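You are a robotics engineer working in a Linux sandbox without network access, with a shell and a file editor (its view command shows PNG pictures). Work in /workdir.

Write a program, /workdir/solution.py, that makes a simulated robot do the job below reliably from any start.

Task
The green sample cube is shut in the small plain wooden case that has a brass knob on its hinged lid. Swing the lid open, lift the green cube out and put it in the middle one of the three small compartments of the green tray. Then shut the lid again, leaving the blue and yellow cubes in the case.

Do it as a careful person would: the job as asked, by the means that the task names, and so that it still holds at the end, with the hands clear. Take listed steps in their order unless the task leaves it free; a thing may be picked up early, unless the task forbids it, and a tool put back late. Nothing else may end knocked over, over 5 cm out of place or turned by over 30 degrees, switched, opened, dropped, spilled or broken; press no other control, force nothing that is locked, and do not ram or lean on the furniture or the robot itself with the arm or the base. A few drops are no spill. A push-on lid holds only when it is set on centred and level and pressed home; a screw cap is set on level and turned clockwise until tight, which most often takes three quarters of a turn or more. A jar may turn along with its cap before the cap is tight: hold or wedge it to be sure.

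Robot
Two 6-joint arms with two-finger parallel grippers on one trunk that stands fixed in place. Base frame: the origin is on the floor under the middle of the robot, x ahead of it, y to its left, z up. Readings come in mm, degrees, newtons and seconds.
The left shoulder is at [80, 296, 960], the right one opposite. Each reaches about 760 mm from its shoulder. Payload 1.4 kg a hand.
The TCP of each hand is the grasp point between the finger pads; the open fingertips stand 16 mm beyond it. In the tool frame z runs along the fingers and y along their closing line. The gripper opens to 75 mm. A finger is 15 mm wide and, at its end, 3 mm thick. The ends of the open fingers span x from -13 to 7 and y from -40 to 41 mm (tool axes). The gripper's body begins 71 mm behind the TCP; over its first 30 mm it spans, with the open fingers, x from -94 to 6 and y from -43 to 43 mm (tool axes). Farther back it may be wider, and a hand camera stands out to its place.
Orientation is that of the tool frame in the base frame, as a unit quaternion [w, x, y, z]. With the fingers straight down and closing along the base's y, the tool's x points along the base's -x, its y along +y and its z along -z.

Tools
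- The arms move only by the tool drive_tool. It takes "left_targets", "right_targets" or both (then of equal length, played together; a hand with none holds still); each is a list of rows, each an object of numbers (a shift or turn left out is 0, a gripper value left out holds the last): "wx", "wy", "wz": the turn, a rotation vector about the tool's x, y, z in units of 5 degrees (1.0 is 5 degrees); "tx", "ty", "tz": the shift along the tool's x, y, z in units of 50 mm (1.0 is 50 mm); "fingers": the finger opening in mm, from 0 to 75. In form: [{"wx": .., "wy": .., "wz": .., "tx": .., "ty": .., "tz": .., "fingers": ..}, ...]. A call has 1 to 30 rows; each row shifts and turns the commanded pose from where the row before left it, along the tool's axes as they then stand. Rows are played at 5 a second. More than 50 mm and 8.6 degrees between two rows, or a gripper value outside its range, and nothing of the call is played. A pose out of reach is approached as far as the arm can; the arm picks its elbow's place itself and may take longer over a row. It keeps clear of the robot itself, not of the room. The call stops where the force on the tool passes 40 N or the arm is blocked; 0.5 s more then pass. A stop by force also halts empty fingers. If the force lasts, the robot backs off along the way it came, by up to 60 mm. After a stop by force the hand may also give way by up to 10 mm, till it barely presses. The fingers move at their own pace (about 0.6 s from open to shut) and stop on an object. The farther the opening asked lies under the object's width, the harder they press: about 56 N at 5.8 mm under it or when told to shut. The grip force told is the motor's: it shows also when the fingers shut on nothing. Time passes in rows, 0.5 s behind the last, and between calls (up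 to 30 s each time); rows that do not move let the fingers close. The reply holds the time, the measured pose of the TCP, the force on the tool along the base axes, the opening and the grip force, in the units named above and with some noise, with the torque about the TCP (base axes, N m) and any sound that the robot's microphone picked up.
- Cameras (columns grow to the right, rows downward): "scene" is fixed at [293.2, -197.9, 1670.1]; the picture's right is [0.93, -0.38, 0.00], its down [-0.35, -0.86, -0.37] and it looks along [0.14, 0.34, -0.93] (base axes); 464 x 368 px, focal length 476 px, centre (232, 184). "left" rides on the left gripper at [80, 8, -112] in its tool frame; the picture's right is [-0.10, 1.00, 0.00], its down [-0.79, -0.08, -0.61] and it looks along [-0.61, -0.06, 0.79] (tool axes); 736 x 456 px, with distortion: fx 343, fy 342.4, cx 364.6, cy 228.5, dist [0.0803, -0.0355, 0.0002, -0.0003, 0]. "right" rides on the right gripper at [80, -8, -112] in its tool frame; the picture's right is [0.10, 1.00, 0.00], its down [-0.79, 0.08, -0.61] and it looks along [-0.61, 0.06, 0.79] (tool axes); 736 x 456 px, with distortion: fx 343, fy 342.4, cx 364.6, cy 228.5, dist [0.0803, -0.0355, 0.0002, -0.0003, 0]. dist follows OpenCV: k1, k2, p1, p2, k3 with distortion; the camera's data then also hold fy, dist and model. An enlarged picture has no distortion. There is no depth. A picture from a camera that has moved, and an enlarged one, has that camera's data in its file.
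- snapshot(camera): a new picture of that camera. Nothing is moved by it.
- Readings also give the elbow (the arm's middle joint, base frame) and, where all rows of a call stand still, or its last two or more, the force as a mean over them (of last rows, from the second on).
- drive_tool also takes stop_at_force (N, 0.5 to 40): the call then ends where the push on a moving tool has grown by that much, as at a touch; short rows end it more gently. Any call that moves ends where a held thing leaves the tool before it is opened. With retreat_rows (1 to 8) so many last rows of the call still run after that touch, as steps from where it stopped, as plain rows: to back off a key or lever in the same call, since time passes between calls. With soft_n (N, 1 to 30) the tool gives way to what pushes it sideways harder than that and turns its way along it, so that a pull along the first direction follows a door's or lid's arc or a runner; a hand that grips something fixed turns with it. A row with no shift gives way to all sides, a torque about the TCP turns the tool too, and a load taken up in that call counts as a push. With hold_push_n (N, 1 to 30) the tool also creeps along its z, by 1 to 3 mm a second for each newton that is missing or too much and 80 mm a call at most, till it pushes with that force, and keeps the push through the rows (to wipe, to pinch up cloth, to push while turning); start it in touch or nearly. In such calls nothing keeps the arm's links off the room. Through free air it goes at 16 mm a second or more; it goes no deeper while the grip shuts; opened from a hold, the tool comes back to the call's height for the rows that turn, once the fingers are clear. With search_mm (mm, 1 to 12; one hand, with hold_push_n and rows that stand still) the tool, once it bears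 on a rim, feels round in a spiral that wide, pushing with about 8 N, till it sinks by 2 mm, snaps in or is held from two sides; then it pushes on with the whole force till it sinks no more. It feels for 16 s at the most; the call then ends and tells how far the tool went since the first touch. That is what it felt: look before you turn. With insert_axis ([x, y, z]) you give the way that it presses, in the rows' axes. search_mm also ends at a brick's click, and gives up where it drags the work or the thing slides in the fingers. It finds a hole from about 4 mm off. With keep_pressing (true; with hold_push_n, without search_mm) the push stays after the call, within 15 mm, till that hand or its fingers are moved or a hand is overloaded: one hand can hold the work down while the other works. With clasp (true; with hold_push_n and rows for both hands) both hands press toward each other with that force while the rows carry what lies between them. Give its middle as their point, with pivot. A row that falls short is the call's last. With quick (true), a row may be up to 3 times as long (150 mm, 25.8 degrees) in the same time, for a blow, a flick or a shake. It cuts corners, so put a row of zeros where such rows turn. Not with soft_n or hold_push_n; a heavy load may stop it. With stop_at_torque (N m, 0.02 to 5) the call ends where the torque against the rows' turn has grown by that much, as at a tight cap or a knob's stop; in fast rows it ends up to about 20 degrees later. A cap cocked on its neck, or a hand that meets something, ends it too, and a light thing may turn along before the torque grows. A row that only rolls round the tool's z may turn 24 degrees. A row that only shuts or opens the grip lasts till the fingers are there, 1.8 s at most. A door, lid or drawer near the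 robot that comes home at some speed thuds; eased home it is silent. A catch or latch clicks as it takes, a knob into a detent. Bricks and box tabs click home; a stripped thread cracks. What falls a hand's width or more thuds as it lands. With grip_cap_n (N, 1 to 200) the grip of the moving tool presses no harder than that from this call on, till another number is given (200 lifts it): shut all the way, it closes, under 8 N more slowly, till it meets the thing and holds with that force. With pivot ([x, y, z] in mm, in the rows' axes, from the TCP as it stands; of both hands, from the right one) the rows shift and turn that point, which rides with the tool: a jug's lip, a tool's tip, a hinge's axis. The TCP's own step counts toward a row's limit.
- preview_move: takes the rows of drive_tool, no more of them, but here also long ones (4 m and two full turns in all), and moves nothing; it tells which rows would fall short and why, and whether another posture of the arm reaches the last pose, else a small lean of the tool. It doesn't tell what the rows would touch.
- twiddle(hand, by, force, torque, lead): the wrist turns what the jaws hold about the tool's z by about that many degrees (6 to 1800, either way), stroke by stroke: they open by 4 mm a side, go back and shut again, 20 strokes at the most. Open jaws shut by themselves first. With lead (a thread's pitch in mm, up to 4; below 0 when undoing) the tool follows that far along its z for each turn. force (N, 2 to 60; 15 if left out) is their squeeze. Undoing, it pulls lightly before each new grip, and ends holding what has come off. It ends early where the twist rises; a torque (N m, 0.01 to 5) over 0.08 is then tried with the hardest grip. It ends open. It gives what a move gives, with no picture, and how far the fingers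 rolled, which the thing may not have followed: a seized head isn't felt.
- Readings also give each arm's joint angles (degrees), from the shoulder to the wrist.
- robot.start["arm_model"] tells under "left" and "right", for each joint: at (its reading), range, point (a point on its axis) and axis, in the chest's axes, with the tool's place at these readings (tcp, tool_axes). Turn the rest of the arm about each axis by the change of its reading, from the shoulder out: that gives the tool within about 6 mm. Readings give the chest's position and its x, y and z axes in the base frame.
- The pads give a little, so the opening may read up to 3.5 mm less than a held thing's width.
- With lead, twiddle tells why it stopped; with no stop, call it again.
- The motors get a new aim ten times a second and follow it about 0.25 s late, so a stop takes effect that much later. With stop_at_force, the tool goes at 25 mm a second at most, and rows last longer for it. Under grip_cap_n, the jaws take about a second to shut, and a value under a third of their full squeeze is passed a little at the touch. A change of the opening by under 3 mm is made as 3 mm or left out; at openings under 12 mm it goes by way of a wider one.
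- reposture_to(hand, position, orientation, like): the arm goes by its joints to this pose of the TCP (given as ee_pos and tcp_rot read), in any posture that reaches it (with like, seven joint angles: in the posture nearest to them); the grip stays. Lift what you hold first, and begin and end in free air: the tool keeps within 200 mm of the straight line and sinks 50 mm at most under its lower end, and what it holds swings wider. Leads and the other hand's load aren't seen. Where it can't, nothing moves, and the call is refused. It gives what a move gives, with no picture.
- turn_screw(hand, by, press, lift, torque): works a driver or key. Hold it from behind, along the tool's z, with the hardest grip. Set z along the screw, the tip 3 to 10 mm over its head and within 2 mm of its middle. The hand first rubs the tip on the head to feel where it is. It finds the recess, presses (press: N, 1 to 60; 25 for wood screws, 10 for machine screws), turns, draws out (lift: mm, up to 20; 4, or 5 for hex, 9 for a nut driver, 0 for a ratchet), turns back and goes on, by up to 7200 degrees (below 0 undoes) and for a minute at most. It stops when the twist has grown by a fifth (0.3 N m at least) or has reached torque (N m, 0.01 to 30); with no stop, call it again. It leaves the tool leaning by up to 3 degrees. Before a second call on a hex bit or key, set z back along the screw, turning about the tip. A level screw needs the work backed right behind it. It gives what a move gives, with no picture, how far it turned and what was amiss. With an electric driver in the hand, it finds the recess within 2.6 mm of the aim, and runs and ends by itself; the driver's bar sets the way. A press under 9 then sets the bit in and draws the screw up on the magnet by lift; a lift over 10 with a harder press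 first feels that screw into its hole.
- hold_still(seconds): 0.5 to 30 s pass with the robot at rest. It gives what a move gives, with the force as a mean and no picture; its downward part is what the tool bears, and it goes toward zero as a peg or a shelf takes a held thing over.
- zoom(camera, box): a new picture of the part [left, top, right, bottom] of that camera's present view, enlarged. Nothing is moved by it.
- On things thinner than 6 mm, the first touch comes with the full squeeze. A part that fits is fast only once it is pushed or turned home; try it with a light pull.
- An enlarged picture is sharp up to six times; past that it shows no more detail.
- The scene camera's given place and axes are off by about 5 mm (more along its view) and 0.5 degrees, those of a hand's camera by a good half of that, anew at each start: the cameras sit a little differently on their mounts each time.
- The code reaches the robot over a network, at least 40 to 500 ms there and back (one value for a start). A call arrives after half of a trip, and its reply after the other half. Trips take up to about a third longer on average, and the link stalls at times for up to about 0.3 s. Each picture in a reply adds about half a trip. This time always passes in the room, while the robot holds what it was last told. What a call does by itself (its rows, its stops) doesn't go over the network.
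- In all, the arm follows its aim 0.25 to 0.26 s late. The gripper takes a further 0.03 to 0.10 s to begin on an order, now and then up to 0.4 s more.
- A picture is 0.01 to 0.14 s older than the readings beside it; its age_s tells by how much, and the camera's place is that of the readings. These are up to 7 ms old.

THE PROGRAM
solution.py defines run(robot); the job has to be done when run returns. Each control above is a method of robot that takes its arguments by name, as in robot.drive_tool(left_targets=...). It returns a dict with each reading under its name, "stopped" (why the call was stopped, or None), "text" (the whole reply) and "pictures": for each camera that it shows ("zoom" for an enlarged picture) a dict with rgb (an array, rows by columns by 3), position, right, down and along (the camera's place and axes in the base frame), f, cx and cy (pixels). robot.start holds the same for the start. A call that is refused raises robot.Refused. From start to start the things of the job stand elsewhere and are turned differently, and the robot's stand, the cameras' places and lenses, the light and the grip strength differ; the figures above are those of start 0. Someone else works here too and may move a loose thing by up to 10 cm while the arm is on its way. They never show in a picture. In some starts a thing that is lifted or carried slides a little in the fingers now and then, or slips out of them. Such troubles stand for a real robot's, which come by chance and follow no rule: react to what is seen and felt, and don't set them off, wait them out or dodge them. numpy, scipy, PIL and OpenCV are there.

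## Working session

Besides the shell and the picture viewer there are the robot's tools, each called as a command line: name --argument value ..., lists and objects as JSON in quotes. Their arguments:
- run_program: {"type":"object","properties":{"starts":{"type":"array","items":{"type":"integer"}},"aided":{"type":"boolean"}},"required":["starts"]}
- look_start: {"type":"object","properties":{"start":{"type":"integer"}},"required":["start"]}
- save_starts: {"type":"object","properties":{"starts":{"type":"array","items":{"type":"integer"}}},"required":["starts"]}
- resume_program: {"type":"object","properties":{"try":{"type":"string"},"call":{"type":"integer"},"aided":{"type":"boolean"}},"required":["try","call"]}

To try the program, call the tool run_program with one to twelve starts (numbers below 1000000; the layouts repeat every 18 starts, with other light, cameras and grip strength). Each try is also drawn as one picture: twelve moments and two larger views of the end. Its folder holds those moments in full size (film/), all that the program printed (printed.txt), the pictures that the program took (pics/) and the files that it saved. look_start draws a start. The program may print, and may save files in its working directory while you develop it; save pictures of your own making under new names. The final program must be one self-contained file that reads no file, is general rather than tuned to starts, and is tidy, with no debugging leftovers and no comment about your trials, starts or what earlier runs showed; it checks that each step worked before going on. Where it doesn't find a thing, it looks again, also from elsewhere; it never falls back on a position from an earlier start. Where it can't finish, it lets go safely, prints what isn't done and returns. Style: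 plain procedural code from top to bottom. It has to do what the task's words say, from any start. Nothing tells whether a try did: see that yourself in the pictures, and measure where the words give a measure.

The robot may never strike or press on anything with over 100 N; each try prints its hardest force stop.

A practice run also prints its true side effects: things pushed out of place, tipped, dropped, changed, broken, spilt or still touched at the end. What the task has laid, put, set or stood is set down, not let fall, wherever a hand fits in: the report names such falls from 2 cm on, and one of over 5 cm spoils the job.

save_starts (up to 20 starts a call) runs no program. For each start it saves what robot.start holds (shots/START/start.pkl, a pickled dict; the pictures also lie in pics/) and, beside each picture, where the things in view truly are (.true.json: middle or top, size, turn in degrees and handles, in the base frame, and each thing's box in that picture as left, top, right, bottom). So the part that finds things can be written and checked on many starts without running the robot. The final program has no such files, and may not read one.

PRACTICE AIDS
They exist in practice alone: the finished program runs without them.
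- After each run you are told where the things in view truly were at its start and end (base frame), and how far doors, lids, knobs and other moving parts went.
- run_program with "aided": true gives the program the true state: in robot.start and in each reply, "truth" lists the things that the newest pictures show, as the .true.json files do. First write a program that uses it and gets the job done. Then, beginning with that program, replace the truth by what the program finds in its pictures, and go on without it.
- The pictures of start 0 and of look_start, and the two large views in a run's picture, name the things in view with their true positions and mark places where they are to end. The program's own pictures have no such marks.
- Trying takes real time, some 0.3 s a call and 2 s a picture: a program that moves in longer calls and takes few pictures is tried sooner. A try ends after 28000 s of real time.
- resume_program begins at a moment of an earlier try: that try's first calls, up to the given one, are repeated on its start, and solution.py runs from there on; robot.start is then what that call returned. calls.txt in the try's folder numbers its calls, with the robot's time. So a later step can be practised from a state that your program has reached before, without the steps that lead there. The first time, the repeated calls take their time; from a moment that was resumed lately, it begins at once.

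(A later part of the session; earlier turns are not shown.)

```bash
cd /workdir; wc -l dev/main.py dev/harness.py; sed -n 1,330p dev/main.py
```

```text
 1010 dev/main.py
   64 dev/harness.py
 1074 total
"""Open the wooden case, put its green cube in the tray's middle small compartment, shut the case.

The scene camera tells where the things are. Close to a thing, its outline in the hand camera
corrects the arm's readings. After every step the scene is surveyed again, and the next step is
chosen by what is seen. Poses are 4 x 4 matrices; lengths are in mm and angles in degrees.
"""
import itertools
from types import SimpleNamespace

import cv2
import numpy as np
from scipy.ndimage import gaussian_filter1d, map_coordinates
from scipy.spatial.transform import Rotation

# ---------------------------------------------------------------- geometry


def rigid(rotation, position=(0, 0, 0)):
    pose = np.eye(4)
    pose[:3, :3], pose[:3, 3] = rotation, position
    return pose


def shift(x, y, z):
    return rigid(np.eye(3), (x, y, z))


def turn(axis, angle):
    return rigid(Rotation.from_euler(axis, angle, degrees=True).as_matrix())


def spin(vector):
    return Rotation.from_rotvec(vector, degrees=True).as_matrix()


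def spin_of(pose):
    return Rotation.from_matrix(pose[:3, :3]).as_rotvec(degrees=True)


def between(a, b):
    """Pose b as seen from pose a."""
    return np.linalg.inv(a) @ b


def apply(pose, points):
    return np.asarray(points, float) @ pose[:3, :3].T + pose[:3, 3]


def distance(a, b):
    return np.linalg.norm(a[:3, 3] - b[:3, 3])


def yaw_of(pose):
    return np.degrees(np.arctan2(pose[1, 0] - pose[0, 1], pose[0, 0] + pose[1, 1]))


def levelled(pose):
    return shift(*pose[:3, 3]) @ turn("z", yaw_of(pose))


def pointing(heading, tilt):
    """Fingers down, then tilted forward toward the heading; they close level, across it."""
    return turn("z", heading) @ turn("y", 180 - tilt)


def in_steps(poses, step, angle=6):
    """The way through the poses in short steps, without the first pose."""
    way = []
    for a, b in zip(poses, poses[1:]):
        change = between(a, b)
        vector = spin_of(change)
        count = int(max(distance(a, b) / step, np.linalg.norm(vector) / angle)) + 1
        for part in np.arange(1, count + 1) / count:
            way.append(a @ rigid(spin(vector * part), change[:3, 3] * part))
    return way


def box(*spans):
    return np.array(list(itertools.product(*spans)), float)


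def rounded(half_x, half_y, radius, z):
    arc = np.radians(np.linspace(0, 90, 5))
    corner = np.column_stack([half_x - radius * (1 - np.cos(arc)),
                              half_y - radius * (1 - np.sin(arc)), np.full(5, z)])
    return np.vstack([corner * sign for sign in box((-1, 1), (-1, 1), (1,))])


# ---------------------------------------------------------------- shapes

# The case: origin in the middle of its foot, x along the hinge, y toward the knob.
CASE = box((-75, 75), (-58, 58), (0, 47.8))
CASE_WALLS = [box((-75, -67), (-58, 58), (0, 48)), box((67, 75), (-58, 58), (0, 48)),
              box((-75, 75), (-58, -50), (0, 48)), box((-75, 75), (50, 58), (0, 48))]
HINGE = shift(0, -59.7, 47.8)
LID = box((-75, 75), (1.6, 117.7), (0.3, 6.7))
KNOB = shift(0, 101.5, 22)
KNOB_BOX = box((-9, 9), (92.5, 110.5), (8, 26))
LID_OPEN = 105

# The tray: origin in the middle of its foot, the small compartments toward -x.
TRAY = np.vstack([rounded(120, 150, 16.5, 33.8), rounded(120, 150, 16.5, 31.7),
                  rounded(110.5, 140, 11, 0)])
TRAY_WALLS = [box((-120, -110), (-150, 150), (0, 35)), box((110, 120), (-150, 150), (0, 35)),
              box((-120, 120), (-150, -140), (0, 35)), box((-120, 120), (140, 150), (0, 35)),
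              box((-37, -33), (-140, 140), (0, 31)), box((40, 44), (-140, 140), (0, 31)),
              box((-110, -35), (-49, -45), (0, 31)), box((-110, -35), (45, 49), (0, 31))]
COMPARTMENT = shift(-73, 0, 4)
COMPARTMENT_HALF = (37, 45)

# The cube: origin in its middle. Its top is always bright, its sides only as the light falls.
CUBE = box((-15, 15), (-15, 15), (-15, 15))
CUBE_TOP = box((-14.6, 14.6), (-14.6, 14.6), (14.8,))
CUBE_LOOKS = [[CUBE_TOP], [CUBE]] + [[CUBE_TOP, CUBE[CUBE[:, axis] == side]]
                                     for axis in (0, 1) for side in (-15, 15)]

# Sections of a finger in the tool frame: z, least x, greatest x, thickness.
FINGER = np.array([(14.8, -3.2, 5.8, 2.7), (8, -11.7, 6.7, 3), (-15, -28, 7.6, 6.6),
                   (-45, -52, 8, 14), (-71, -94, 8, 22)])
PALM = box((-94, 8), (-50, 50), (-101, -71))
# Balls (x, y, z, radius) that cover the palm, the wrist, the camera and its stalk.
HAND_BALLS = np.array([(x, y, -88, 18) for x in (-78, -44, -10) for y in (-34, 0, 34)]
                      + [(-44, 0, -130, 45), (-44, 0, -170, 50), (25, 0, -125, 14),
                         (50, 0, -125, 14), (88, 0, -122, 26)], float)

KNOB_FORCE, CUBE_FORCE = 15, 30
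JOINTS = [0, 1, 3, 4, 5, 6]
JOINT_SLACK = np.array([0.2, 0.6, 0.15, 0.2, 0.25, 0.3])


def lid_pose(angle):
    return HINGE @ turn("x", angle)


def shape_of(name, angle=0):
    """A thing as convex parts, each given by its corners."""
    if name == "case":
        lid = apply(lid_pose(angle), LID)
        return [CASE, lid, np.vstack([CASE[[1, 5]], lid[[0, 4]]])]
    return [TRAY] if name == "tray" else [CUBE_TOP]


def finger_parts(opening, sections):
    return [np.array([(x, side * (opening / 2 + y), z) for z, low, high, thickness in sections
                      for x in (low, high) for y in (0, thickness)]) for side in (1, -1)]


# ---------------------------------------------------------------- pictures


def colour_ratios(rgb):
    smooth = cv2.GaussianBlur(rgb.astype(np.float32), (0, 0), 0.8) + 4
    return smooth, np.log(smooth[..., 0] / smooth[..., 1]), np.log(smooth[..., 2] / smooth[..., 1])


def colour_cast(picture):
    """The camera's tint and its level of white, taken from the bright table top."""
    smooth, red, blue = colour_ratios(picture["rgb"])
    bright = smooth[..., 1] > np.percentile(smooth[..., 1], 70)
    return np.median(red[bright]), np.median(blue[bright]) + 0.13, np.median(smooth[bright, 1])


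def make_view(picture, cast):
    """A picture without distortion, its camera, and a map of each colour that matters."""
    rgb = np.ascontiguousarray(picture["rgb"])
    height, width = rgb.shape[:2]
    lens = np.array([[picture["f"], 0, picture["cx"] - 0.5],
                     [0, picture.get("fy", picture["f"]), picture["cy"] - 0.5], [0, 0, 1]])
    hidden = np.zeros((height, width), np.uint8)
    if picture.get("dist") is not None:
        u, v = cv2.initUndistortRectifyMap(lens, np.array(picture["dist"], float), None, lens,
                                           (width, height), cv2.CV_32FC1)
        rgb = cv2.remap(rgb, u, v, cv2.INTER_LINEAR, borderMode=cv2.BORDER_REPLICATE)
        hidden[(u < 0) | (v < 0) | (u > width - 1) | (v > height - 1)] = 1
    smooth, red, blue = colour_ratios(rgb)
    red, blue = red - cast[0], blue - cast[1]
    not_blue = np.clip((0.05 - blue) / 0.12, 0, 1)
    bright = smooth[..., 1] / cast[2]
    mint = np.exp(np.minimum(blue + 0.35, 0)) - np.exp(red)
    maps = {"case": np.clip(red / 0.18, 0, 1) * np.clip((0.8 - red) / 0.2, 0, 1),
            "tray": np.clip(-red / 0.25, 0, 1) * not_blue,
            "cube": np.clip(mint * bright ** 3 / 0.4, 0, 1) * not_blue,
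            "faces": np.clip(-red / 0.3, 0, 1) * not_blue * 2.5 * bright * np.exp(blue),
            "held": np.clip((np.minimum(blue, -0.1) - red - 0.1) / 0.4, 0, 1) * not_blue,
            "finger": np.clip(2 * np.minimum(red, 0) - 1.5 * np.log(smooth.mean(axis=2) / 160), 0, 3)}
    axes = np.column_stack([picture["right"], picture["down"], picture["along"]])
    pose = rigid(Rotation.from_matrix(axes).as_matrix(), picture["position"])
    return SimpleNamespace(rgb=smooth, blue=blue, maps=maps, hidden=hidden, lens=lens, pose=pose,
                           sway=0.4, lid_doubt=4)


def project(view, points):
    rays = apply(np.linalg.inv(view.pose), points) @ view.lens.T
    return rays[..., :2] / np.maximum(rays[..., 2:], 1)


def sample(image, pixels, outside=0):
    return map_coordinates(image, [pixels[..., 1], pixels[..., 0]], order=1, cval=outside,
                           mode="constant" if outside else "nearest")


def is_hidden(view, pixels):
    return sample(view.hidden, pixels, outside=1) > 0


def silhouette(view, parts, pose):
    mask = np.zeros_like(view.hidden)
    for part in parts:
        pixels = np.clip(project(view, apply(pose, part)), -5000, 5000)
        cv2.fillConvexPoly(mask, cv2.convexHull(np.int32(pixels * 8)), 1, shift=3)
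    return mask


def hide(view, parts, pose):
    view.hidden |= cv2.dilate(silhouette(view, parts, pose), np.ones((7, 7), np.uint8))


def outline(view, parts, pose):
    """Points on a shape's visible outline, as weights of its corners, and their outward normals."""
    corners = np.vstack(parts)
    pixels = project(view, apply(pose, corners)).astype(np.float32)
    firsts = np.cumsum([0] + [len(part) for part in parts])
    hulls = [a + cv2.convexHull(pixels[a:b], returnPoints=False)[:, 0]
             for a, b in zip(firsts, firsts[1:])]
    weights, normals = [], []
    for hull in hulls:
        others = [pixels[other] for other in hulls if other is not hull]
        for a, b in zip(hull, np.roll(hull, -1)):
            edge = pixels[b] - pixels[a]
            length = np.linalg.norm(edge)
            count = int(np.clip(length / 5 + 0.7, 3 * (length > 6), 60))
            for part in (np.arange(count) + 0.5) / max(count, 1):
                weight = np.zeros(len(corners))
                weight[a], weight[b] = 1 - part, part
                normal = np.array([edge[1], -edge[0]]) / length
                beside = tuple(map(float, pixels[a] + part * edge + 1.5 * normal))
                if all(cv2.pointPolygonTest(other, beside, False) < 0 for other in others):
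                    weights.append(weight)
                    normals.append(normal)
    weights, normals = np.reshape(weights, (-1, len(corners))), np.reshape(normals, (-1, 2))
    pixels = project(view, apply(pose, weights @ corners))
    seen = ~is_hidden(view, pixels - 3 * normals) & ~is_hidden(view, pixels + 3 * normals)
    return weights[seen], normals[seen]


def edge_offsets(view, colour, pixels, normals, reach):
    """How far along each normal the colour ends, and whether it does."""
    offsets = np.arange(-reach - 3, reach + 3.1, 0.5)
    lines = pixels[:, None] + offsets[:, None] * normals[:, None]
    fall = -gaussian_filter1d(sample(view.maps[colour], lines), 2, axis=1, order=1)
    fall *= (np.abs(offsets) <= reach) & ~is_hidden(view, lines)
    best = np.argmax(fall * (1 - 0.5 * (offsets / reach) ** 2), axis=1)
    contrast = sum(gaussian_filter1d(sample(view.rgb[..., c], lines), 1.5, axis=1, order=1) ** 2
                   for c in range(3))
    weight = contrast ** 2 * np.exp(-(offsets - offsets[best, None]) ** 2) + 1e-12
    return weight @ offsets / weight.sum(axis=1), fall[np.arange(len(best)), best] > 0.04


def fit(view, colour, shape, pose, spread, angle=0, reach=30):
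    """Lay a shape's outline on the edges of its colour.

    spread tells how unsure the pose is: three shifts and three turns in its own axes, then the
    lid's angle. The result holds the pose, that angle, and the count and share of the outline's
    points that met an edge.
    """
    def placed(x):
        return shape(angle + x[6]), pose @ rigid(spin(x[3:6]), x[:3])

    def pixels_at(x, weights):
        parts, there = placed(x)
        return project(view, apply(there, weights @ np.vstack(parts)))

    x, prior, met = np.zeros(7), 1 / np.square(spread, dtype=float), np.zeros(1, bool)
    for span in [r for r in (45, 30, 30, 20, 20, 12, 12, 8, 5, 3, 3) if r <= reach]:
        weights, normals = outline(view, *placed(x))
        if len(weights) < 8:
            met = np.zeros(1, bool)
            break
        pixels = pixels_at(x, weights)
        offsets, found = edge_offsets(view, colour, pixels, normals, span)
        slopes = np.column_stack([((pixels_at(x + 0.01 * unit, weights) - pixels) * normals).sum(axis=1)
                                  for unit in np.eye(7)]) / 0.01
        step = np.zeros(7)
        for scale in (span, span / 2, span / 4, span / 4):
            trust = found / (1 + ((offsets - slopes @ step) / scale) ** 2) ** 2 / (0.37 * span) ** 2
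            step = np.linalg.solve(slopes.T @ (trust[:, None] * slopes) + np.diag(prior),
                                   slopes.T @ (trust * offsets) - prior * x)
        x += step
        met = found & (np.abs(offsets - slopes @ step) < 1.5)
    return SimpleNamespace(pose=placed(x)[1], angle=angle + x[6], count=met.sum(), share=met.mean())


# ---------------------------------------------------------------- finding things


def fit_thing(view, name, pose, angle=0, doubt=15, reach=30):
    """Fit a thing that stands level near this pose; doubt is how far off it may be."""
    if name == "cube":
        fits = [fit(view, "faces", lambda _: look, pose, [doubt, doubt, 2, 0.7, 0.7, 15, 1], 0, reach)
                for look in CUBE_LOOKS]
        return max(fits, key=lambda found: found.share + 0.001 * found.count)
    spread = [doubt] * 3 + [view.sway, view.sway, 6, view.lid_doubt]
    found = fit(view, name, lambda lid: shape_of(name, lid), pose, spread, angle, reach)
    if name == "case" and found.angle < 3:
        found = fit(view, name, lambda _: shape_of(name), pose, spread, 0, reach)
    return found


def is_good(found, name):
    return found.share > 0.65 and found.count >= (10 if name == "cube" else 30)


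def blobs(view, name, least):
    """The largest patches of a thing's colour, with their holes filled."""
    mask = np.uint8((view.maps[name] > 0.5) & (view.hidden == 0))
    mask = cv2.morphologyEx(mask, cv2.MORPH_OPEN, np.ones((3, 3), np.uint8))
    contours = cv2.findContours(mask, cv2.RETR_EXTERNAL, cv2.CHAIN_APPROX_SIMPLE)[0]
    return [cv2.drawContours(np.zeros_like(mask), [contour], 0, 1, cv2.FILLED)
            for contour in sorted(contours, key=cv2.contourArea, reverse=True)[:5]
            if cv2.contourArea(contour) >= least]


def lay_over(view, parts, yaw, blob, height):
    """Put a shape where it covers the blob. Without a height, its size tells how far it is."""
    def middle_and_area(mask):
        moments = cv2.moments(mask, True)
        return np.array([moments["m10"], moments["m01"]]) / max(moments["m00"], 1), moments["m00"]

    middle, area = middle_and_area(blob)
    aim, depth, eye = middle.copy(), 700.0, view.pose[:3, 3]
```

```bash
cd /workdir; sed -n 330,700p dev/main.py
```

```text
    aim, depth, eye = middle.copy(), 700.0, view.pose[:3, 3]
    for _ in range(5):
        ray = view.pose[:3, :3] @ np.linalg.solve(view.lens, [*aim, 1])
        if height is not None:
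            depth = (height - eye[2]) / min(ray[2], -0.05)
        pose = shift(*(eye + depth * ray)) @ turn("z", yaw)
        mask = silhouette(view, parts, pose) & (1 - view.hidden)
        own_middle, own_area = middle_and_area(mask)
        if own_area == 0:
            return 0, pose
        aim += middle - own_middle
        depth *= np.sqrt(own_area / area)
    return (mask & blob).sum() / (mask | blob).sum(), pose


def in_reach(job, pose):
    return any(np.linalg.norm(pose[:3, 3] - arm.points[0]) < 850 for arm in job.arms.values())


def search(job, view, name):
    """Everything within reach that has the thing's colour and shape, the best match first."""
    height = None if job.table is None else job.table + (19 if name == "cube" else 0)
    guesses = [(yaw, 0) for yaw in range(0, 90 if name == "cube" else 180, 15)]
    if name == "case":
        guesses += [(yaw, LID_OPEN) for yaw in range(0, 360, 15)]
    results = []
    for blob in blobs(view, name, 40 if name == "cube" else 800):
        laid = [(*lay_over(view, shape_of(name, angle), yaw, blob, height), angle)
                for yaw, angle in guesses]
        reach = max(8, 0.2 * np.sqrt(blob.sum()))
        fits = [fit_thing(view, name, pose, angle, 15 if height else 40, reach)
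                for overlap, pose, angle in sorted(laid, key=lambda guess: -guess[0])[:4]
                if overlap > 0.4 and in_reach(job, pose)]
        results += sorted(fits, key=lambda found: found.share)[-1:]
    return sorted([found for found in results if is_good(found, name)], key=lambda f: -f.share)


def front_mark(view, name, pose):
    """How clearly the knob, or the tray's short dividers, show where this pose puts them."""
    if name == "case":
        grid = box(np.arange(-10, 11), np.arange(-10, 11), (0,))
        pixels = project(view, apply(pose @ HINGE @ KNOB, grid))
        if is_hidden(view, pixels).mean() > 0.3:
            return 0
        lid = project(view, apply(pose @ shift(0, 0, 56), grid * 3))
        return np.median(sample(view.blue, lid)) - np.percentile(sample(view.blue, pixels), 15) - 0.12
    marks = []
    for y in (-47, 47):
        grid = box(np.arange(-95, -50, 3), y + np.arange(-12, 13), (26,)).reshape(-1, 25, 3)
        pixels = project(view, apply(pose, grid))
        if is_hidden(view, pixels).mean() < 0.1:
            profile = np.log(sample(view.rgb[..., 0], pixels)).mean(axis=0)
            marks.append(np.ptp(profile - np.linspace(profile[0], profile[-1], 25)) - 0.12)
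    return np.mean(marks) if marks else 0


def face_forward(view, name, found, before):
    """Settle which way round a symmetric outline stands. False if that can't be told."""
    if name == "cube" or found.angle > 20:
        return True
    other = found.pose @ turn("z", 180)
    if before is not None:
        vote = 90 - abs(yaw_of(between(before, found.pose)))
    else:
        vote = front_mark(view, name, found.pose) - front_mark(view, name, other)
    if vote < 0:
        found.pose = other
    return abs(vote) > 0.05


def inside(job, name, pose):
    """Whether a place lies within the walls of the case or the tray."""
    if name not in job.things:
        return False
    place = between(job.things[name], pose)[:2, 3]
    return np.all(np.abs(place) < shape_of(name)[0].max(axis=0)[:2] - 8)


def is_inlay(job, view, found):
    """A green square with wood all round it, outside the case, is no cube."""
    ring = silhouette(view, [CUBE * (1.7, 1.7, 1)], found.pose) > silhouette(view, [CUBE * 1.2], found.pose)
    return not inside(job, "case", found.pose) and (view.maps["case"][ring] > 0.5).mean() > 0.4


def discover(job, view, name):
    """Search a whole picture for a thing; the best fit, or None."""
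    for found in search(job, view, name):
        if name == "cube" and is_inlay(job, view, found):
            continue
        if face_forward(view, name, found, job.known.get(name)):
            return found
    return None


def note(job, name, found):
    job.things[name] = job.known[name] = levelled(found.pose)
    if name == "case":
        job.lid = np.clip(found.angle, 0, LID_OPEN)
        if job.table is None:
            job.table = found.pose[2, 3]


def scene_view(job, whole=None, points=None):
    """A picture from the scene camera; given a whole one, an enlargement round the points."""
    if whole is None:
        return make_view(job.robot.snapshot(camera="scene")["pictures"]["scene"], job.casts["scene"])
    pixels = project(whole, points)
    size = np.array(whole.hidden.shape[::-1])
    half = size * min(0.5, max(np.max((np.ptp(pixels, axis=0) / 2 + 10) / size), 0.16))
    middle = np.clip((pixels.min(axis=0) + pixels.max(axis=0)) / 2, half, size - half)
    corners = [int(value) for value in (*(middle - half), *(middle + half))]
    return make_view(job.robot.zoom(camera="scene", box=corners)["pictures"]["zoom"], job.casts["scene"])


def find_in_scene(job, whole, name):
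    for rough in search(job, whole, name)[:4]:
        view = scene_view(job, whole, apply(rough.pose, np.vstack(shape_of(name, rough.angle))))
        found = fit_thing(view, name, rough.pose, rough.angle, reach=12)
        if not is_good(found, name) or (name == "cube" and is_inlay(job, view, found)):
            continue
        if face_forward(view, name, found, job.known.get(name)):
            note(job, name, found)
            return True
    return False


# ---------------------------------------------------------------- the arms


def make_arm(start, side):
    """An arm's chain of joints, its commanded pose, and what corrects its readings."""
    model = start["arm_model"][side]
    chest = rigid(np.transpose(start["chest axes"]), start["chest position"])
    axes = np.array(model["axis"])[JOINTS] @ chest[:3, :3].T
    tool = rigid(Rotation.from_matrix(np.transpose(model["tool_axes"])).as_matrix(), model["tcp"])
    arm = SimpleNamespace(side=side, zero=np.array(model["at"])[JOINTS], tool=chest @ tool,
                          limits=np.array(model["range"])[JOINTS],
                          points=apply(chest, np.array(model["point"])[JOINTS]),
                          axes=axes / np.linalg.norm(axes, axis=1, keepdims=True),
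                          twist=np.eye(3), offset=np.zeros(3), eye=None, held=None)
    read_arm(arm, start)
    arm.command = arm.reading
    return arm


def read_arm(arm, reply):
    w, x, y, z = reply[arm.side + "_tcp_rot"]
    arm.reading = rigid(Rotation.from_quat([x, y, z, w]).as_matrix(), reply[arm.side + "_ee_pos"])
    arm.angles = np.array(reply[arm.side + "_joint angles"])[JOINTS]
    arm.opening = reply[arm.side + "_opening"]


def hand_pose(arm):
    return rigid(arm.twist @ arm.reading[:3, :3], arm.reading[:3, 3] + arm.offset)


def as_reading(arm, pose):
    return rigid(arm.twist.T @ pose[:3, :3], pose[:3, 3] - arm.offset)


def forward(arm, angles):
    """The tool's pose at these joint angles, and how it moves with each joint."""
    chain, axes, points = np.eye(4), [], []
    for axis, point, rotation in zip(arm.axes, arm.points, spin(arm.axes * (angles - arm.zero)[:, None])):
        axes.append(chain[:3, :3] @ axis)
        points.append(apply(chain, point))
        chain = chain @ rigid(rotation, point - rotation @ point)
    pose = chain @ arm.tool
    return pose, np.vstack([np.radians(np.cross(axes, pose[:3, 3] - points).T), 3 * np.transpose(axes)])


def inverse(arm, reading, angles):
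    """Joint angles that give this reading, sought from the given ones; None if out of reach."""
    for _ in range(25):
        pose, slopes = forward(arm, angles)
        error = np.append(reading[:3, 3] - pose[:3, 3], 3 * spin_of(reading[:3, :3] @ pose[:3, :3].T))
        if np.linalg.norm(error) < 0.1:
            return angles
        step = np.linalg.solve(slopes.T @ slopes + 0.02 * np.eye(6), slopes.T @ error)
        angles = np.clip(angles + step * min(1, 25 / np.abs(step).max()), *arm.limits.T)
    return None


def joint_room(arm, poses):
    """How far the joints stay from their stops, and the elbow from straight, over these poses."""
    room, angles = 90, np.array([30, 40, 90, 30, 90, 0.0])
    for pose in poses:
        angles = inverse(arm, as_reading(arm, pose), angles)
        if angles is None:
            return -1
        room = min(room, *(angles - arm.limits[:, 0]), *(arm.limits[:, 1] - angles), angles[2] - 28)
    return room


def drive(job, arm, rows, **options):
    reply = job.robot.drive_tool(**{arm.side + "_targets": rows}, **options)
    for each in job.arms.values():
        read_arm(each, reply)
    return not reply["stopped"]


def move(job, arm, poses, step=30):
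    """Take the hand through these poses. Each joint is led ahead by its friction's slack."""
    way = [as_reading(arm, pose) for pose in in_steps([hand_pose(arm)] + poses, step)]
    for first in range(0, len(way), 30):
        angles = inverse(arm, arm.reading, arm.angles)
        commanded = inverse(arm, arm.command, arm.angles)
        lead = np.zeros(6) if angles is None or commanded is None else commanded - angles
        low = np.clip(lead, -2.5 * JOINT_SLACK, -JOINT_SLACK)
        high = np.clip(lead, JOINT_SLACK, 2.5 * JOINT_SLACK)
        rows, command, angles = [], arm.command, arm.angles if angles is None else angles
        for reading in way[first:first + 30]:
            before, angles = angles, inverse(arm, reading, angles)
            if angles is None:
                return False
            lead = np.clip(lead + 2 * (angles - before), low, high)
            for pose in in_steps([command, forward(arm, angles + lead)[0]], 48, 8.4):
                change, command = between(command, pose), pose
                values = [*(change[:3, 3] / 50), *(spin_of(change) / 5)]
                rows.append(dict(zip(("tx", "ty", "tz", "wx", "wy", "wz"), map(float, values))))
        played = all(drive(job, arm, rows[i:i + 30]) for i in range(0, len(rows), 30))
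        if not played or distance(arm.reading, command) > 30:
            arm.command = arm.reading
            return False
        arm.command = command
    return True


def settle(job, arm, pose, within=2):
    """Go to a pose slowly and correct until the hand rests there, or a few tries are spent."""
    for _ in range(5):
        if distance(hand_pose(arm), pose) < within:
            break
        if not move(job, arm, [pose], step=8):
            return False
    return distance(hand_pose(arm), pose) < within + 4


def set_fingers(job, arm, opening, **options):
    drive(job, arm, [{"fingers": opening}], **options)


# ---------------------------------------------------------------- keeping clear


def hand_balls(opening, held):
    """Balls that cover the fingers' edges, the rest of the hand and what it holds."""
    heights = np.array([14, 10, 6, 2, -2, -7, -12, -18, -25, -33, -42, -52, -62])
    low, high, thickness = (np.interp(-heights, -FINGER[:, 0], FINGER[:, i]) for i in (1, 2, 3))
    radius = thickness / 2
    balls = [np.column_stack([low + radius + part * (high - low - thickness),
                              side * (opening / 2 + radius), heights, radius])
             for side in (1, -1) for part in (0, 0.33, 0.67, 1)]
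    if held is not None:
        centres = apply(held, box(*[(-10, 0, 10)] * 3))
        balls.append(np.column_stack([centres, np.full(len(centres), 6)]))
    return np.vstack(balls + [HAND_BALLS])


def clearance(job, poses, opening, held=None):
    """The least gap between the hand, at any of these poses, and the table, case and tray."""
    balls = hand_balls(opening, held)
    centres = np.array([apply(pose, balls[:, :3]) for pose in poses])
    blocks = []
    if "case" in job.things:
        case = job.things["case"]
        blocks += [(case, wall) for wall in CASE_WALLS + [CASE * (1, 1, 0.1)]]
        blocks += [(case @ lid_pose(job.lid), part) for part in (LID, KNOB_BOX)]
    if "tray" in job.things:
        blocks += [(job.things["tray"], wall) for wall in TRAY_WALLS]
    least = np.inf
    if job.table is not None:
        least = np.min(centres[..., 2] - balls[:, 3]) - job.table + 10
    for pose, corners in blocks:
        beyond = np.abs(apply(np.linalg.inv(pose), centres) - corners.mean(axis=0)) - np.ptp(corners, axis=0) / 2
        gaps = np.linalg.norm(np.maximum(beyond, 0), axis=-1) + np.minimum(beyond.max(axis=-1), 0)
        least = min(least, np.min(gaps - balls[:, 3]))
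    return least


def travel(job, arm, goal, step=30):
    """Go to a pose by the shortest low way that keeps clear of the things."""
    here = hand_pose(arm)
    routes = [[goal]]
    for back, rise in itertools.product((0, 50, 100, 140, 180), (0, 40, 80, 130)):
        aside = shift(-back, 0, rise)
        routes += [[aside @ here, goal], [aside @ goal, goal], [aside @ here, aside @ goal, goal]]

    def cost(route):
        return (sum(map(distance, [here] + route, route)) + 3 * max(pose[2, 3] for pose in route))

    ends = [clearance(job, [pose], arm.opening, arm.held) for pose in (here, goal)]
    for margin in (30, 15, 6):
        for route in sorted(routes, key=cost):
            way = in_steps([here] + route, 12)
            needed = [min(margin, ends[0] - 2 + distance(pose, here) / 6, ends[1] - 2 + distance(pose, goal) / 6)
                      for pose in way]
            if (all(clearance(job, [pose], arm.opening, arm.held) > gap for pose, gap in zip(way, needed))
                    and joint_room(arm, way[2::3] + [goal]) > 2):
                return move(job, arm, route, step)
    return False


def beside_shoulder(arm, ahead, outward, heading=0, tilt=10):
    """A pose high over the table, placed from the arm's shoulder."""
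    x, y, z = arm.points[0]
    return shift(x + ahead, y + np.sign(y) * outward, z + 90) @ pointing(np.sign(y) * heading, tilt)


def park(job, arm):
    """Take a hand out of the other's way and out of the scene camera's view."""
    goal = beside_shoulder(arm, 210, 170)
    if distance(hand_pose(arm), goal) > 40 and not travel(job, arm, goal, 40):
        move(job, arm, [hand_pose(arm) @ shift(0, 0, -60)], 15)
        travel(job, arm, goal, 40)


# ---------------------------------------------------------------- looking with a hand


def hand_view(job, arm, picture=None):
    """A picture from the hand's camera. The open fingertips in it show where the camera sits."""
    if picture is None:
        picture = job.robot.snapshot(camera=arm.side)["pictures"][arm.side]
    view = make_view(picture, job.casts[arm.side])
    if arm.eye is None and arm.opening > 74:
        tips = fit(view, "finger", lambda _: finger_parts(arm.opening, FINGER[:3]), arm.reading,
                   [5, 5, 5, 0.01, 0.01, 0.01, 1])
        if tips.count >= 45:
            arm.eye = between(tips.pose, view.pose)
    hand = hand_pose(arm)
    view.pose = hand @ (between(arm.reading, view.pose) if arm.eye is None else arm.eye)
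    view.sway, view.lid_doubt = 3, 0.7
    for i in range(len(FINGER) - 1):
        hide(view, finger_parts(arm.opening, FINGER[i:i + 2]), hand)
    hide(view, [PALM], hand)
    if arm.held is not None:
        found = fit(view, "held", lambda _: [CUBE], hand @ arm.held, [5, 0.5, 5, 1, 10, 1, 1])
        if is_good(found, "cube"):
            arm.held = between(hand, found.pose)
        hide(view, [CUBE * 1.1], hand @ arm.held)
    return view


def register(job, arm, view, name, found):
    """Use a thing seen by a hand. Tells whether it was where it was thought to be.

    The thing stands level on the table, so a difference in height or lean is the arm's error and
    corrects its readings. So does a small shift; most of a large one means that the thing moved.
    """
    hand, before = hand_pose(arm), job.things.get(name)
    upright = levelled(found.pose)
    same = before is not None and abs(yaw_of(between(before, upright))) < 8
    if name == "cube":
        note(job, name, found)
        return same and distance(upright, before) < 15
    if same:
        upright = rigid(before[:3, :3], upright[:3, 3])
    about = shift(*hand[:3, 3])
    change = about @ rigid(upright[:3, :3] @ found.pose[:3, :3].T) @ np.linalg.inv(about)
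    seen = change @ found.pose
    if before is not None:
        error = before[:3, 3] - seen[:3, 3]
        same = same and np.linalg.norm(error[:2]) < 26
        if not same:
            error[:2] *= 10 / max(np.linalg.norm(error[:2]), 10)
        change = shift(*error) @ change
    hand, view.pose, found.pose = change @ hand, change @ view.pose, change @ found.pose
    arm.twist, arm.offset = hand[:3, :3] @ arm.reading[:3, :3].T, hand[:3, 3] - arm.reading[:3, 3]
    note(job, name, found)
    return same
```

```bash
cd /workdir; sed -n '700,$p' dev/main.py; cat dev/harness.py; cat dev/an.py
```

```text
    return same


def sight(job, arm, view, name):
    """Find a thing in a hand's picture: 'there' (as expected), 'moved' or 'unseen'."""
    found = None
    if name in job.things:
        angle = job.lid if name == "case" else 0
        tries = [fit_thing(view, name, job.things[name], angle, doubt, reach)
                 for doubt, reach in ((6, 20), (15, 45))]
        found = max(tries, key=lambda each: each.share)
    if found is None or not is_good(found, name):
        found = discover(job, view, name)
    if found is None:
        return "unseen"
    return "there" if register(job, arm, view, name, found) else "moved"


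def check(job, arm, name):
    """Look with the hand; whether the thing is where the plan has it."""
    view = hand_view(job, arm)
    if name == "cube":
        for holder in ("case", "tray"):
            if inside(job, holder, job.things["cube"]) and sight(job, arm, view, holder) == "moved":
                return False
    return sight(job, arm, view, name) == "there"


def places_to_look(job, name):
    """Where a thing may be: the likely places first, then all over the table ahead."""
    likely = [job.known[name]] if name in job.known else []
    if name == "cube":
        likely += [job.things["tray"] @ COMPARTMENT, job.things["case"]]
    x, _, z = job.arms["left"].points[0]
    table = z - 200 if job.table is None else job.table
    return likely + [shift(x + ahead, y, table) for ahead in (470, 320) for y in (0, 250, -250)]


def scan(job, name):
    """Look for a thing with the hands' cameras, at one place after another."""
    for place in places_to_look(job, name):
        options = [(arm, shift(*place[:3, 3]) @ pointing(heading, tilt) @ shift(10, 0, -210))
                   for arm in job.arms.values() for heading in (-30, 0, 30) for tilt in (10, 25)]
        arm, pose = max(options, key=lambda option: joint_room(option[0], option[1:]))
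        set_fingers(job, arm, 75)
        seen = travel(job, arm, pose, 40)
        if seen:
            view = hand_view(job, arm)
            for holder in ("case", "tray"):
                if name == "cube" and distance(job.things[holder], place) < 150:
                    sight(job, arm, view, holder)
            seen = sight(job, arm, view, name) != "unseen"
        park(job, arm)
        if seen:
            return True
    return False


def survey(job):
    """With the hands out of the way, find the case, its lid's angle, the tray and the cube."""
    for arm in job.arms.values():
        park(job, arm)
    whole = scene_view(job)
    for name in ("case", "tray"):
        if not find_in_scene(job, whole, name) and not scan(job, name):
            raise RuntimeError("the %s was not found" % name)
    job.things.pop("cube", None)
    if (job.lid > 20 or "cube" in job.known) and not find_in_scene(job, whole, "cube"):
        scan(job, "cube")


# ---------------------------------------------------------------- the lid


def at_knob(job, plan, angle):
    """The hand's pose, were its grasp point in the middle of the knob at this angle of the lid.

    The knob's round head swivels between the pads, so the hand turns less than the lid does.
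    """
    tilt = 45 + (plan.tilt - 45) * angle / LID_OPEN
    return job.things["case"] @ lid_pose(angle) @ KNOB @ pointing(plan.heading, tilt)


def knob_grip(job, plan, angle):
    return at_knob(job, plan, angle) @ shift(*plan.hold)


def off_knob(job, plan, angle, back):
    """The hand drawn back from the knob, and a little off the lid."""
    normal = (job.things["case"] @ lid_pose(angle))[:3, 2]
    return shift(*(12 * normal)) @ knob_grip(job, plan, angle) @ shift(0, 0, -back)


def plan_swing(job):
    """The hand, and its way of holding the knob, that leave the joints most room over the arc."""
    best, best_score = None, -np.inf
    for arm, heading, tilt in itertools.product(job.arms.values(), range(-180, 180, 15), (60, 66, 72, 78)):
        plan = SimpleNamespace(arm=arm, heading=heading, tilt=tilt, hold=(2, 0, -6))
        if knob_grip(job, plan, 0)[0, 2] < 0.3:
            continue
        poses = [off_knob(job, plan, 0, 110)] + [knob_grip(job, plan, a) for a in (0, 35, 70, LID_OPEN)]
        room = joint_room(arm, poses + [off_knob(job, plan, LID_OPEN, 110)])
        score = min(room, 22) - 0.3 * tilt - 0.02 * abs(heading + 30)
        if room > 3 and score > best_score:
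            best, best_score = plan, score
    if best is None:
        raise RuntimeError("no hand can follow the lid's arc")
    return best


def holds_knob(arm):
    return 6 < arm.opening < 22


def take_knob(job, plan):
    arm = plan.arm
    set_fingers(job, arm, 75)
    if not (travel(job, arm, off_knob(job, plan, job.lid, 110)) and check(job, arm, "case")):
        return False
    set_fingers(job, arm, 46)
    if not (move(job, arm, [off_knob(job, plan, job.lid, 35)], 15) and check(job, arm, "case")):
        return False
    for _ in range(3):
        if not (settle(job, arm, knob_grip(job, plan, job.lid)) and check(job, arm, "case")):
            return False
        if distance(hand_pose(arm), knob_grip(job, plan, job.lid)) < 3:
            break
    set_fingers(job, arm, 0, grip_cap_n=KNOB_FORCE)
    return holds_knob(arm)


def follow_arc(job, plan, stops):
    """Carry the knob through these angles, slowly to the last; whether it was held all the way.

    At each stop a look tells anew where the hinge is, so that the hand doesn't drag the case.
    """
    arm = plan.arm
    for stop in stops:
        last = stop == stops[-1]
        angles = np.linspace(job.lid, stop, int(abs(stop - job.lid) / (0.5 if last else 3)) + 2)
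        if not move(job, arm, [knob_grip(job, plan, angle) for angle in angles[1:]], 10):
            return False
        job.lid = max(stop, 0)
        if not holds_knob(arm):
            return False
        if not last:
            view = hand_view(job, arm)
            view.lid_doubt = 3
            if sight(job, arm, view, "case") != "unseen":
                plan.hold = between(at_knob(job, plan, job.lid), hand_pose(arm))[:3, 3]
    return True


def swing_lid(job, open_it):
    """Swing the lid open or shut by its knob, let go and draw back."""
    plan = plan_swing(job)
    arm = plan.arm
    if take_knob(job, plan):
        stops = [25, 50, 75, 96, LID_OPEN - 2] if open_it else [80, 55, 30, 9, -2]
        ahead = [stop for stop in stops if (stop > job.lid) == open_it]
        if not follow_arc(job, plan, ahead) and holds_knob(arm) and job.lid < 90:
            follow_arc(job, plan, [min(job.lid, 9), -2])
    set_fingers(job, arm, 46)
    here, normal = hand_pose(arm), (job.things["case"] @ lid_pose(job.lid))[:3, 2]
    move(job, arm, [shift(*(14 * normal)) @ here @ shift(0, 0, -8), shift(*(25 * normal)) @ here @ shift(0, 0, -70)], 12)
    job.lid = LID_OPEN if job.lid > 85 else 0


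# ---------------------------------------------------------------- the cube


def cube_grip(heading, tilt):
    """The hand on the upper part of the cube, seen from the cube's middle."""
    return turn("z", heading) @ shift(-4, 0, 7) @ pointing(0, tilt)


def raised(pose, height):
    return shift(0, 0, height) @ pose


def set_down_pose(floor, heading, tilt, held):
    """The hand's pose that stands the held cube on this spot."""
    facing = pointing(yaw_of(floor) + heading, tilt)
    corners = apply(facing @ held, CUBE)
    foot = [*corners.mean(axis=0)[:2], corners[:, 2].min()]
    return shift(*(floor[:3, 3] - foot)) @ facing


def rate(job, arm, pose, opening, held=None):
    """How comfortably the hand comes straight down to this pose; None if it can't."""
    room = joint_room(arm, [raised(pose, 70), pose])
    if room < 4:
        return None
    gap = clearance(job, [raised(pose, height) for height in (0, 8, 16, 30, 50)], opening, held)
    return min(gap, 9) + 0.4 * min(room, 18) if gap > 0 else None


def plan_set_down(job, arm, floor, tilt, held):
    """The best (rating, heading) for setting the cube down on this spot, or None."""
    options = [(rate(job, arm, set_down_pose(floor, heading, tilt, held), 40), heading)
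               for heading in np.arange(-90, 91, 10) - yaw_of(floor)]
    return max([option for option in options if option[0] is not None], default=None)


def plan_carry(job, floor, arms):
    """A hand and a grip that serve both for taking the cube and for setting it on this spot."""
    best, best_score = None, -np.inf
    for arm, tilt in itertools.product(arms, range(10, 55, 5)):
        picks = [(rate(job, arm, job.things["cube"] @ cube_grip(heading, tilt), opening), opening, heading)
                 for heading in (0, 90, 180, 270) for opening in (44,)]
        picks = [(rating + 0.2 * opening, opening, heading) for rating, opening, heading in picks if rating]
        down = picks and plan_set_down(job, arm, floor, tilt, np.linalg.inv(cube_grip(0, tilt)))
        if down and max(picks)[0] + down[0] - 0.1 * tilt > best_score:
            rating, opening, heading = max(picks)
            best = SimpleNamespace(arm=arm, tilt=tilt, opening=opening, grip=cube_grip(heading, tilt))
            best_score = rating + down[0] - 0.1 * tilt
    return best


def holds_cube(arm):
    return 24 < arm.opening < 36


def take_cube(job, plan):
    arm = plan.arm
    set_fingers(job, arm, 75)
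    far = raised(job.things["cube"] @ plan.grip, 45) @ shift(0, 0, -80)
    if not (travel(job, arm, far) and check(job, arm, "cube")):
        return False
    set_fingers(job, arm, plan.opening)
    if not (travel(job, arm, raised(job.things["cube"] @ plan.grip, 50), 15) and check(job, arm, "cube")):
        return False
    grip = job.things["cube"] @ plan.grip
    if settle(job, arm, raised(grip, 28), 3) and settle(job, arm, grip, 2.5):
        set_fingers(job, arm, 0, grip_cap_n=CUBE_FORCE)
    if holds_cube(arm):
        arm.held = between(hand_pose(arm), job.things["cube"])
        arm.held[1, 3] = 0
    else:
        set_fingers(job, arm, plan.opening)
    move(job, arm, [raised(grip, 62)], 10)
    return arm.held is not None and holds_cube(arm)


def put_cube(job, plan, name, spot):
    """Stand the held cube on a spot that is given in the frame of the case or the tray."""
    arm = plan.arm
    for _ in range(4):
        floor = job.things[name] @ spot
        down = plan_set_down(job, arm, floor, plan.tilt, arm.held)
        if down is None:
            return False
        above = raised(set_down_pose(floor, down[1], plan.tilt, arm.held), 55)
        if not (travel(job, arm, above, 20) and holds_cube(arm)):
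            return False
        seen = sight(job, arm, hand_view(job, arm), name)
        if seen == "there":
            above = raised(set_down_pose(job.things[name] @ spot, down[1], plan.tilt, arm.held), 42)
            if settle(job, arm, above, 3) and check(job, arm, name):
                break
        elif seen == "unseen":
            find_in_scene(job, scene_view(job), name)
    else:
        return False
    pose = set_down_pose(job.things[name] @ spot, down[1], plan.tilt, arm.held)
    if not (holds_cube(arm) and settle(job, arm, raised(pose, 15), 3)):
        return False
    settle(job, arm, raised(pose, -0.5))
    set_fingers(job, arm, 40)
    arm.held = None
    return move(job, arm, [raised(pose, 70)], 10)


def move_cube(job):
    plan = plan_carry(job, job.things["tray"] @ COMPARTMENT, job.arms.values())
    if plan is None:
        raise RuntimeError("no hand reaches both the cube and the compartment")
    if take_cube(job, plan):
        put_cube(job, plan, "tray", COMPARTMENT)
    plan.arm.held = None


def cube_is_placed(job):
    if "cube" not in job.things:
        return False
    x, y, z = between(job.things["tray"] @ COMPARTMENT, job.things["cube"])[:3, 3]
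    return abs(x) < COMPARTMENT_HALF[0] - 10 and abs(y) < COMPARTMENT_HALF[1] - 10 and z < 28


# ---------------------------------------------------------------- the job


def run(robot):
    start = robot.start
    job = SimpleNamespace(robot=robot, things={}, known={}, table=None, lid=0,
                          arms={side: make_arm(start, side) for side in ("left", "right")},
                          casts={camera: colour_cast(picture) for camera, picture in start["pictures"].items()})
    for arm in job.arms.values():
        hand_view(job, arm, start["pictures"][arm.side])
    for _ in range(12):
        survey(job)
        if cube_is_placed(job):
            if job.lid < 6:
                print("Done: the green cube is in its compartment and the lid is shut.")
                return
            swing_lid(job, open_it=False)
        elif "cube" in job.things:
            move_cube(job)
        elif job.lid < 20:
            swing_lid(job, open_it=True)
    print("Not done")

# ======== development harness
import time as _time, pickle as _pickle, traceback as _tb
np.set_printoptions(precision=1,suppress=True,linewidth=220)
_D=SimpleNamespace(f=None,t=0,n=0,job=None,truth=None,depth=0,last=None,seen={},recs=[])
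def _log(*a):
    print('%6.1f'%_D.t,' '*_D.depth,*a,file=_D.f,flush=True)
def _ps(T): return '%s yaw %.1f'%(T[:3,3],yaw_of(T))
def _wrap(name,after=None,before=None):
    f=globals()[name]
    def g(*a,**k):
        if before: before(*a,**k)
        _D.depth+=bool(before); t=_time.process_time()
        try: r=f(*a,**k)
        finally: _D.depth-=bool(before)
        if after: after(r,_time.process_time()-t,*a,**k)
        return r
    globals()[name]=g
def _draw(view,name,found):
    im=np.clip(view.rgb-4,0,255).astype(np.uint8); im[view.hidden>0]=im[view.hidden>0]//2+np.uint8([60,0,60])
    if found is not None:
        parts=shape_of(name,found.angle); w,n=outline(view,parts,found.pose)
        for p in project(view,apply(found.pose,w@np.vstack(parts))): cv2.circle(im,tuple(np.round(p).astype(int)),1,(255,0,0),-1)
    _D.n+=1; cv2.putText(im,'%s t=%.0f'%(name,_D.t),(5,im.shape[0]-8),0,.6,(255,255,0),2); cv2.imwrite('d%02d.jpg'%_D.n,im[...,::-1]); return _D.n
def _reg(r,dt,job,arm,view,name,found):
    _log('see',name,'same' if r else 'MOVED',_ps(found.pose),'lid %.1f n %d share %.2f'%(found.angle,found.count,found.share),'twist',spin_of(arm.twist),'offset',arm.offset,'img',_draw(view,name,found),'' if arm.held is None else ('held',arm.held[:3,3],spin_of(arm.held)))
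_wrap('register',_reg)
_wrap('sight',lambda r,dt,job,arm,view,name: r=='unseen' and _log('UNSEEN',name,'img',_draw(view,name,None)))
_sight=sight
def sight(job,arm,view,name):
    _D.recs.append(dict(name=name,side=arm.side,png=_D.png,meta=_D.meta,cast=job.casts[arm.side],pose=view.pose.copy(),hidden=np.packbits(view.hidden),things=dict(job.things),lid=job.lid,table=job.table,lid_doubt=view.lid_doubt,t=_D.t,hand=hand_pose(arm),held=arm.held))
    return _sight(job,arm,view,name)
_wrap('find_in_scene',lambda r,dt,job,whole,name:_log('scene',name,r and _ps(job.things[name]),'lid %.1f cpu %.1f'%(job.lid,dt)))
_wrap('move',lambda r,dt,job,arm,poses,step=30:_log('move',arm.side[0],'ok' if r else 'FAILED',poses[-1][:3,3],len(poses),'err',hand_pose(arm)[:3,3]-poses[-1][:3,3],'q',arm.angles.round(),'F',_D.last[arm.side+'_wrist_force'],'open',arm.opening))
_wrap('set_fingers',lambda r,dt,job,arm,o,**k:o==0 and _log('grip',arm.opening))
_wrap('travel',lambda r,dt,job,arm,goal,*a:(not r or dt>1.5) and _log('travel',r and 'ok' or 'FAILED',goal[:3,3],'cpu %.1f'%dt))
_wrap('plan_swing',lambda r,dt,job:_log('plan',r.arm.side,r.heading,r.tilt,'cpu %.1f'%dt))
_wrap('plan_carry',lambda r,dt,*a:_log('plan',r and (r.arm.side,r.tilt,r.opening),'cpu %.1f'%dt))
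for _n in ['survey','swing_lid','take_knob','follow_arc','take_cube','put_cube','scan','park']:
    _wrap(_n,(lambda n:lambda r,dt,*a,**k:r is False and _log(n,'FAILED'))(_n),(lambda n:lambda *a,**k:n!='park' and _log('>>',n))(_n))
class _Spy:
    def __init__(s,r): s._r=r; s.start=r.start; s.Refused=r.Refused
    def __getattr__(s,n):
        f=getattr(s._r,n)
        def g(**k):
            r=f(**k); _D.t=r.get('t',_D.t)
            if n=='drive_tool':
                _D.last=r
                extra=[l for l in r['text'].split('\n') if not l.startswith(('left','right','chest','t:'))]
                if r['stopped'] or extra: _log('TEXT',r['stopped'],extra)
            if n=='snapshot':
                p=r['pictures'][k['camera']]; _D.png=cv2.imencode('.png',p['rgb'])[1]; _D.meta={a:b for a,b in p.items() if a!='rgb'}
            if n=='snapshot' and r.get('truth'):
                tt=[(t['name'][-8:],t.get('centre'),t.get('now',t.get('yaw'))) for t in r['truth'] if t['name'] in('cube case','cube case lid','compartment tray') or 'green' in t['name']]
                new=[x for x in tt if _D.seen.get(x[0])!=x]; _D.seen.update({x[0]:x for x in tt})
                if new: _log('   truth',new)
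            return r
        return g
_run=run
def run(robot):
    _D.f=open('dbg.txt','w')
    try: _run(_Spy(robot))
    except Exception: _log(_tb.format_exc()); print('EXC',_tb.format_exc()[-300:])
    _pickle.dump(_D.recs,open('recs.pkl','wb'))
import sys,re,glob,numpy as np
for d in sorted(glob.glob('/workdir/runs/%s*'%sys.argv[1]),key=lambda d:(d.split('/')[-1][:3],int(d.split('start')[1]))):
    L=open(d+'/dbg.txt').read().split('\n')
    F=[(np.linalg.norm(eval(m.group(1))),l[:6].strip()) for l in L if (m:=re.search(r' F (\[.*?\])',l))]
    sh=[(float(m.group(2)),m.group(1),l[:6].strip()) for l in L if (m:=re.search(r'see (\w+).*share ([\d.]+)',l))]
    print(d.split('/')[-1],'T',L[-2][:6],'Fmax %.0f@%s'%max(F),'minshare',min(sh) if sh else None,'grips',[l.split()[-1] for l in L if ' grip ' in l],'plans',[l.split('plan')[1].split('cpu')[0].strip() for l in L if ' plan ' in l])
    for l in L:
        if re.search('MOVED|FAILED|UNSEEN|TEXT|scan|Traceback|Error|SLIP',l): print('     ',l[:170])
```

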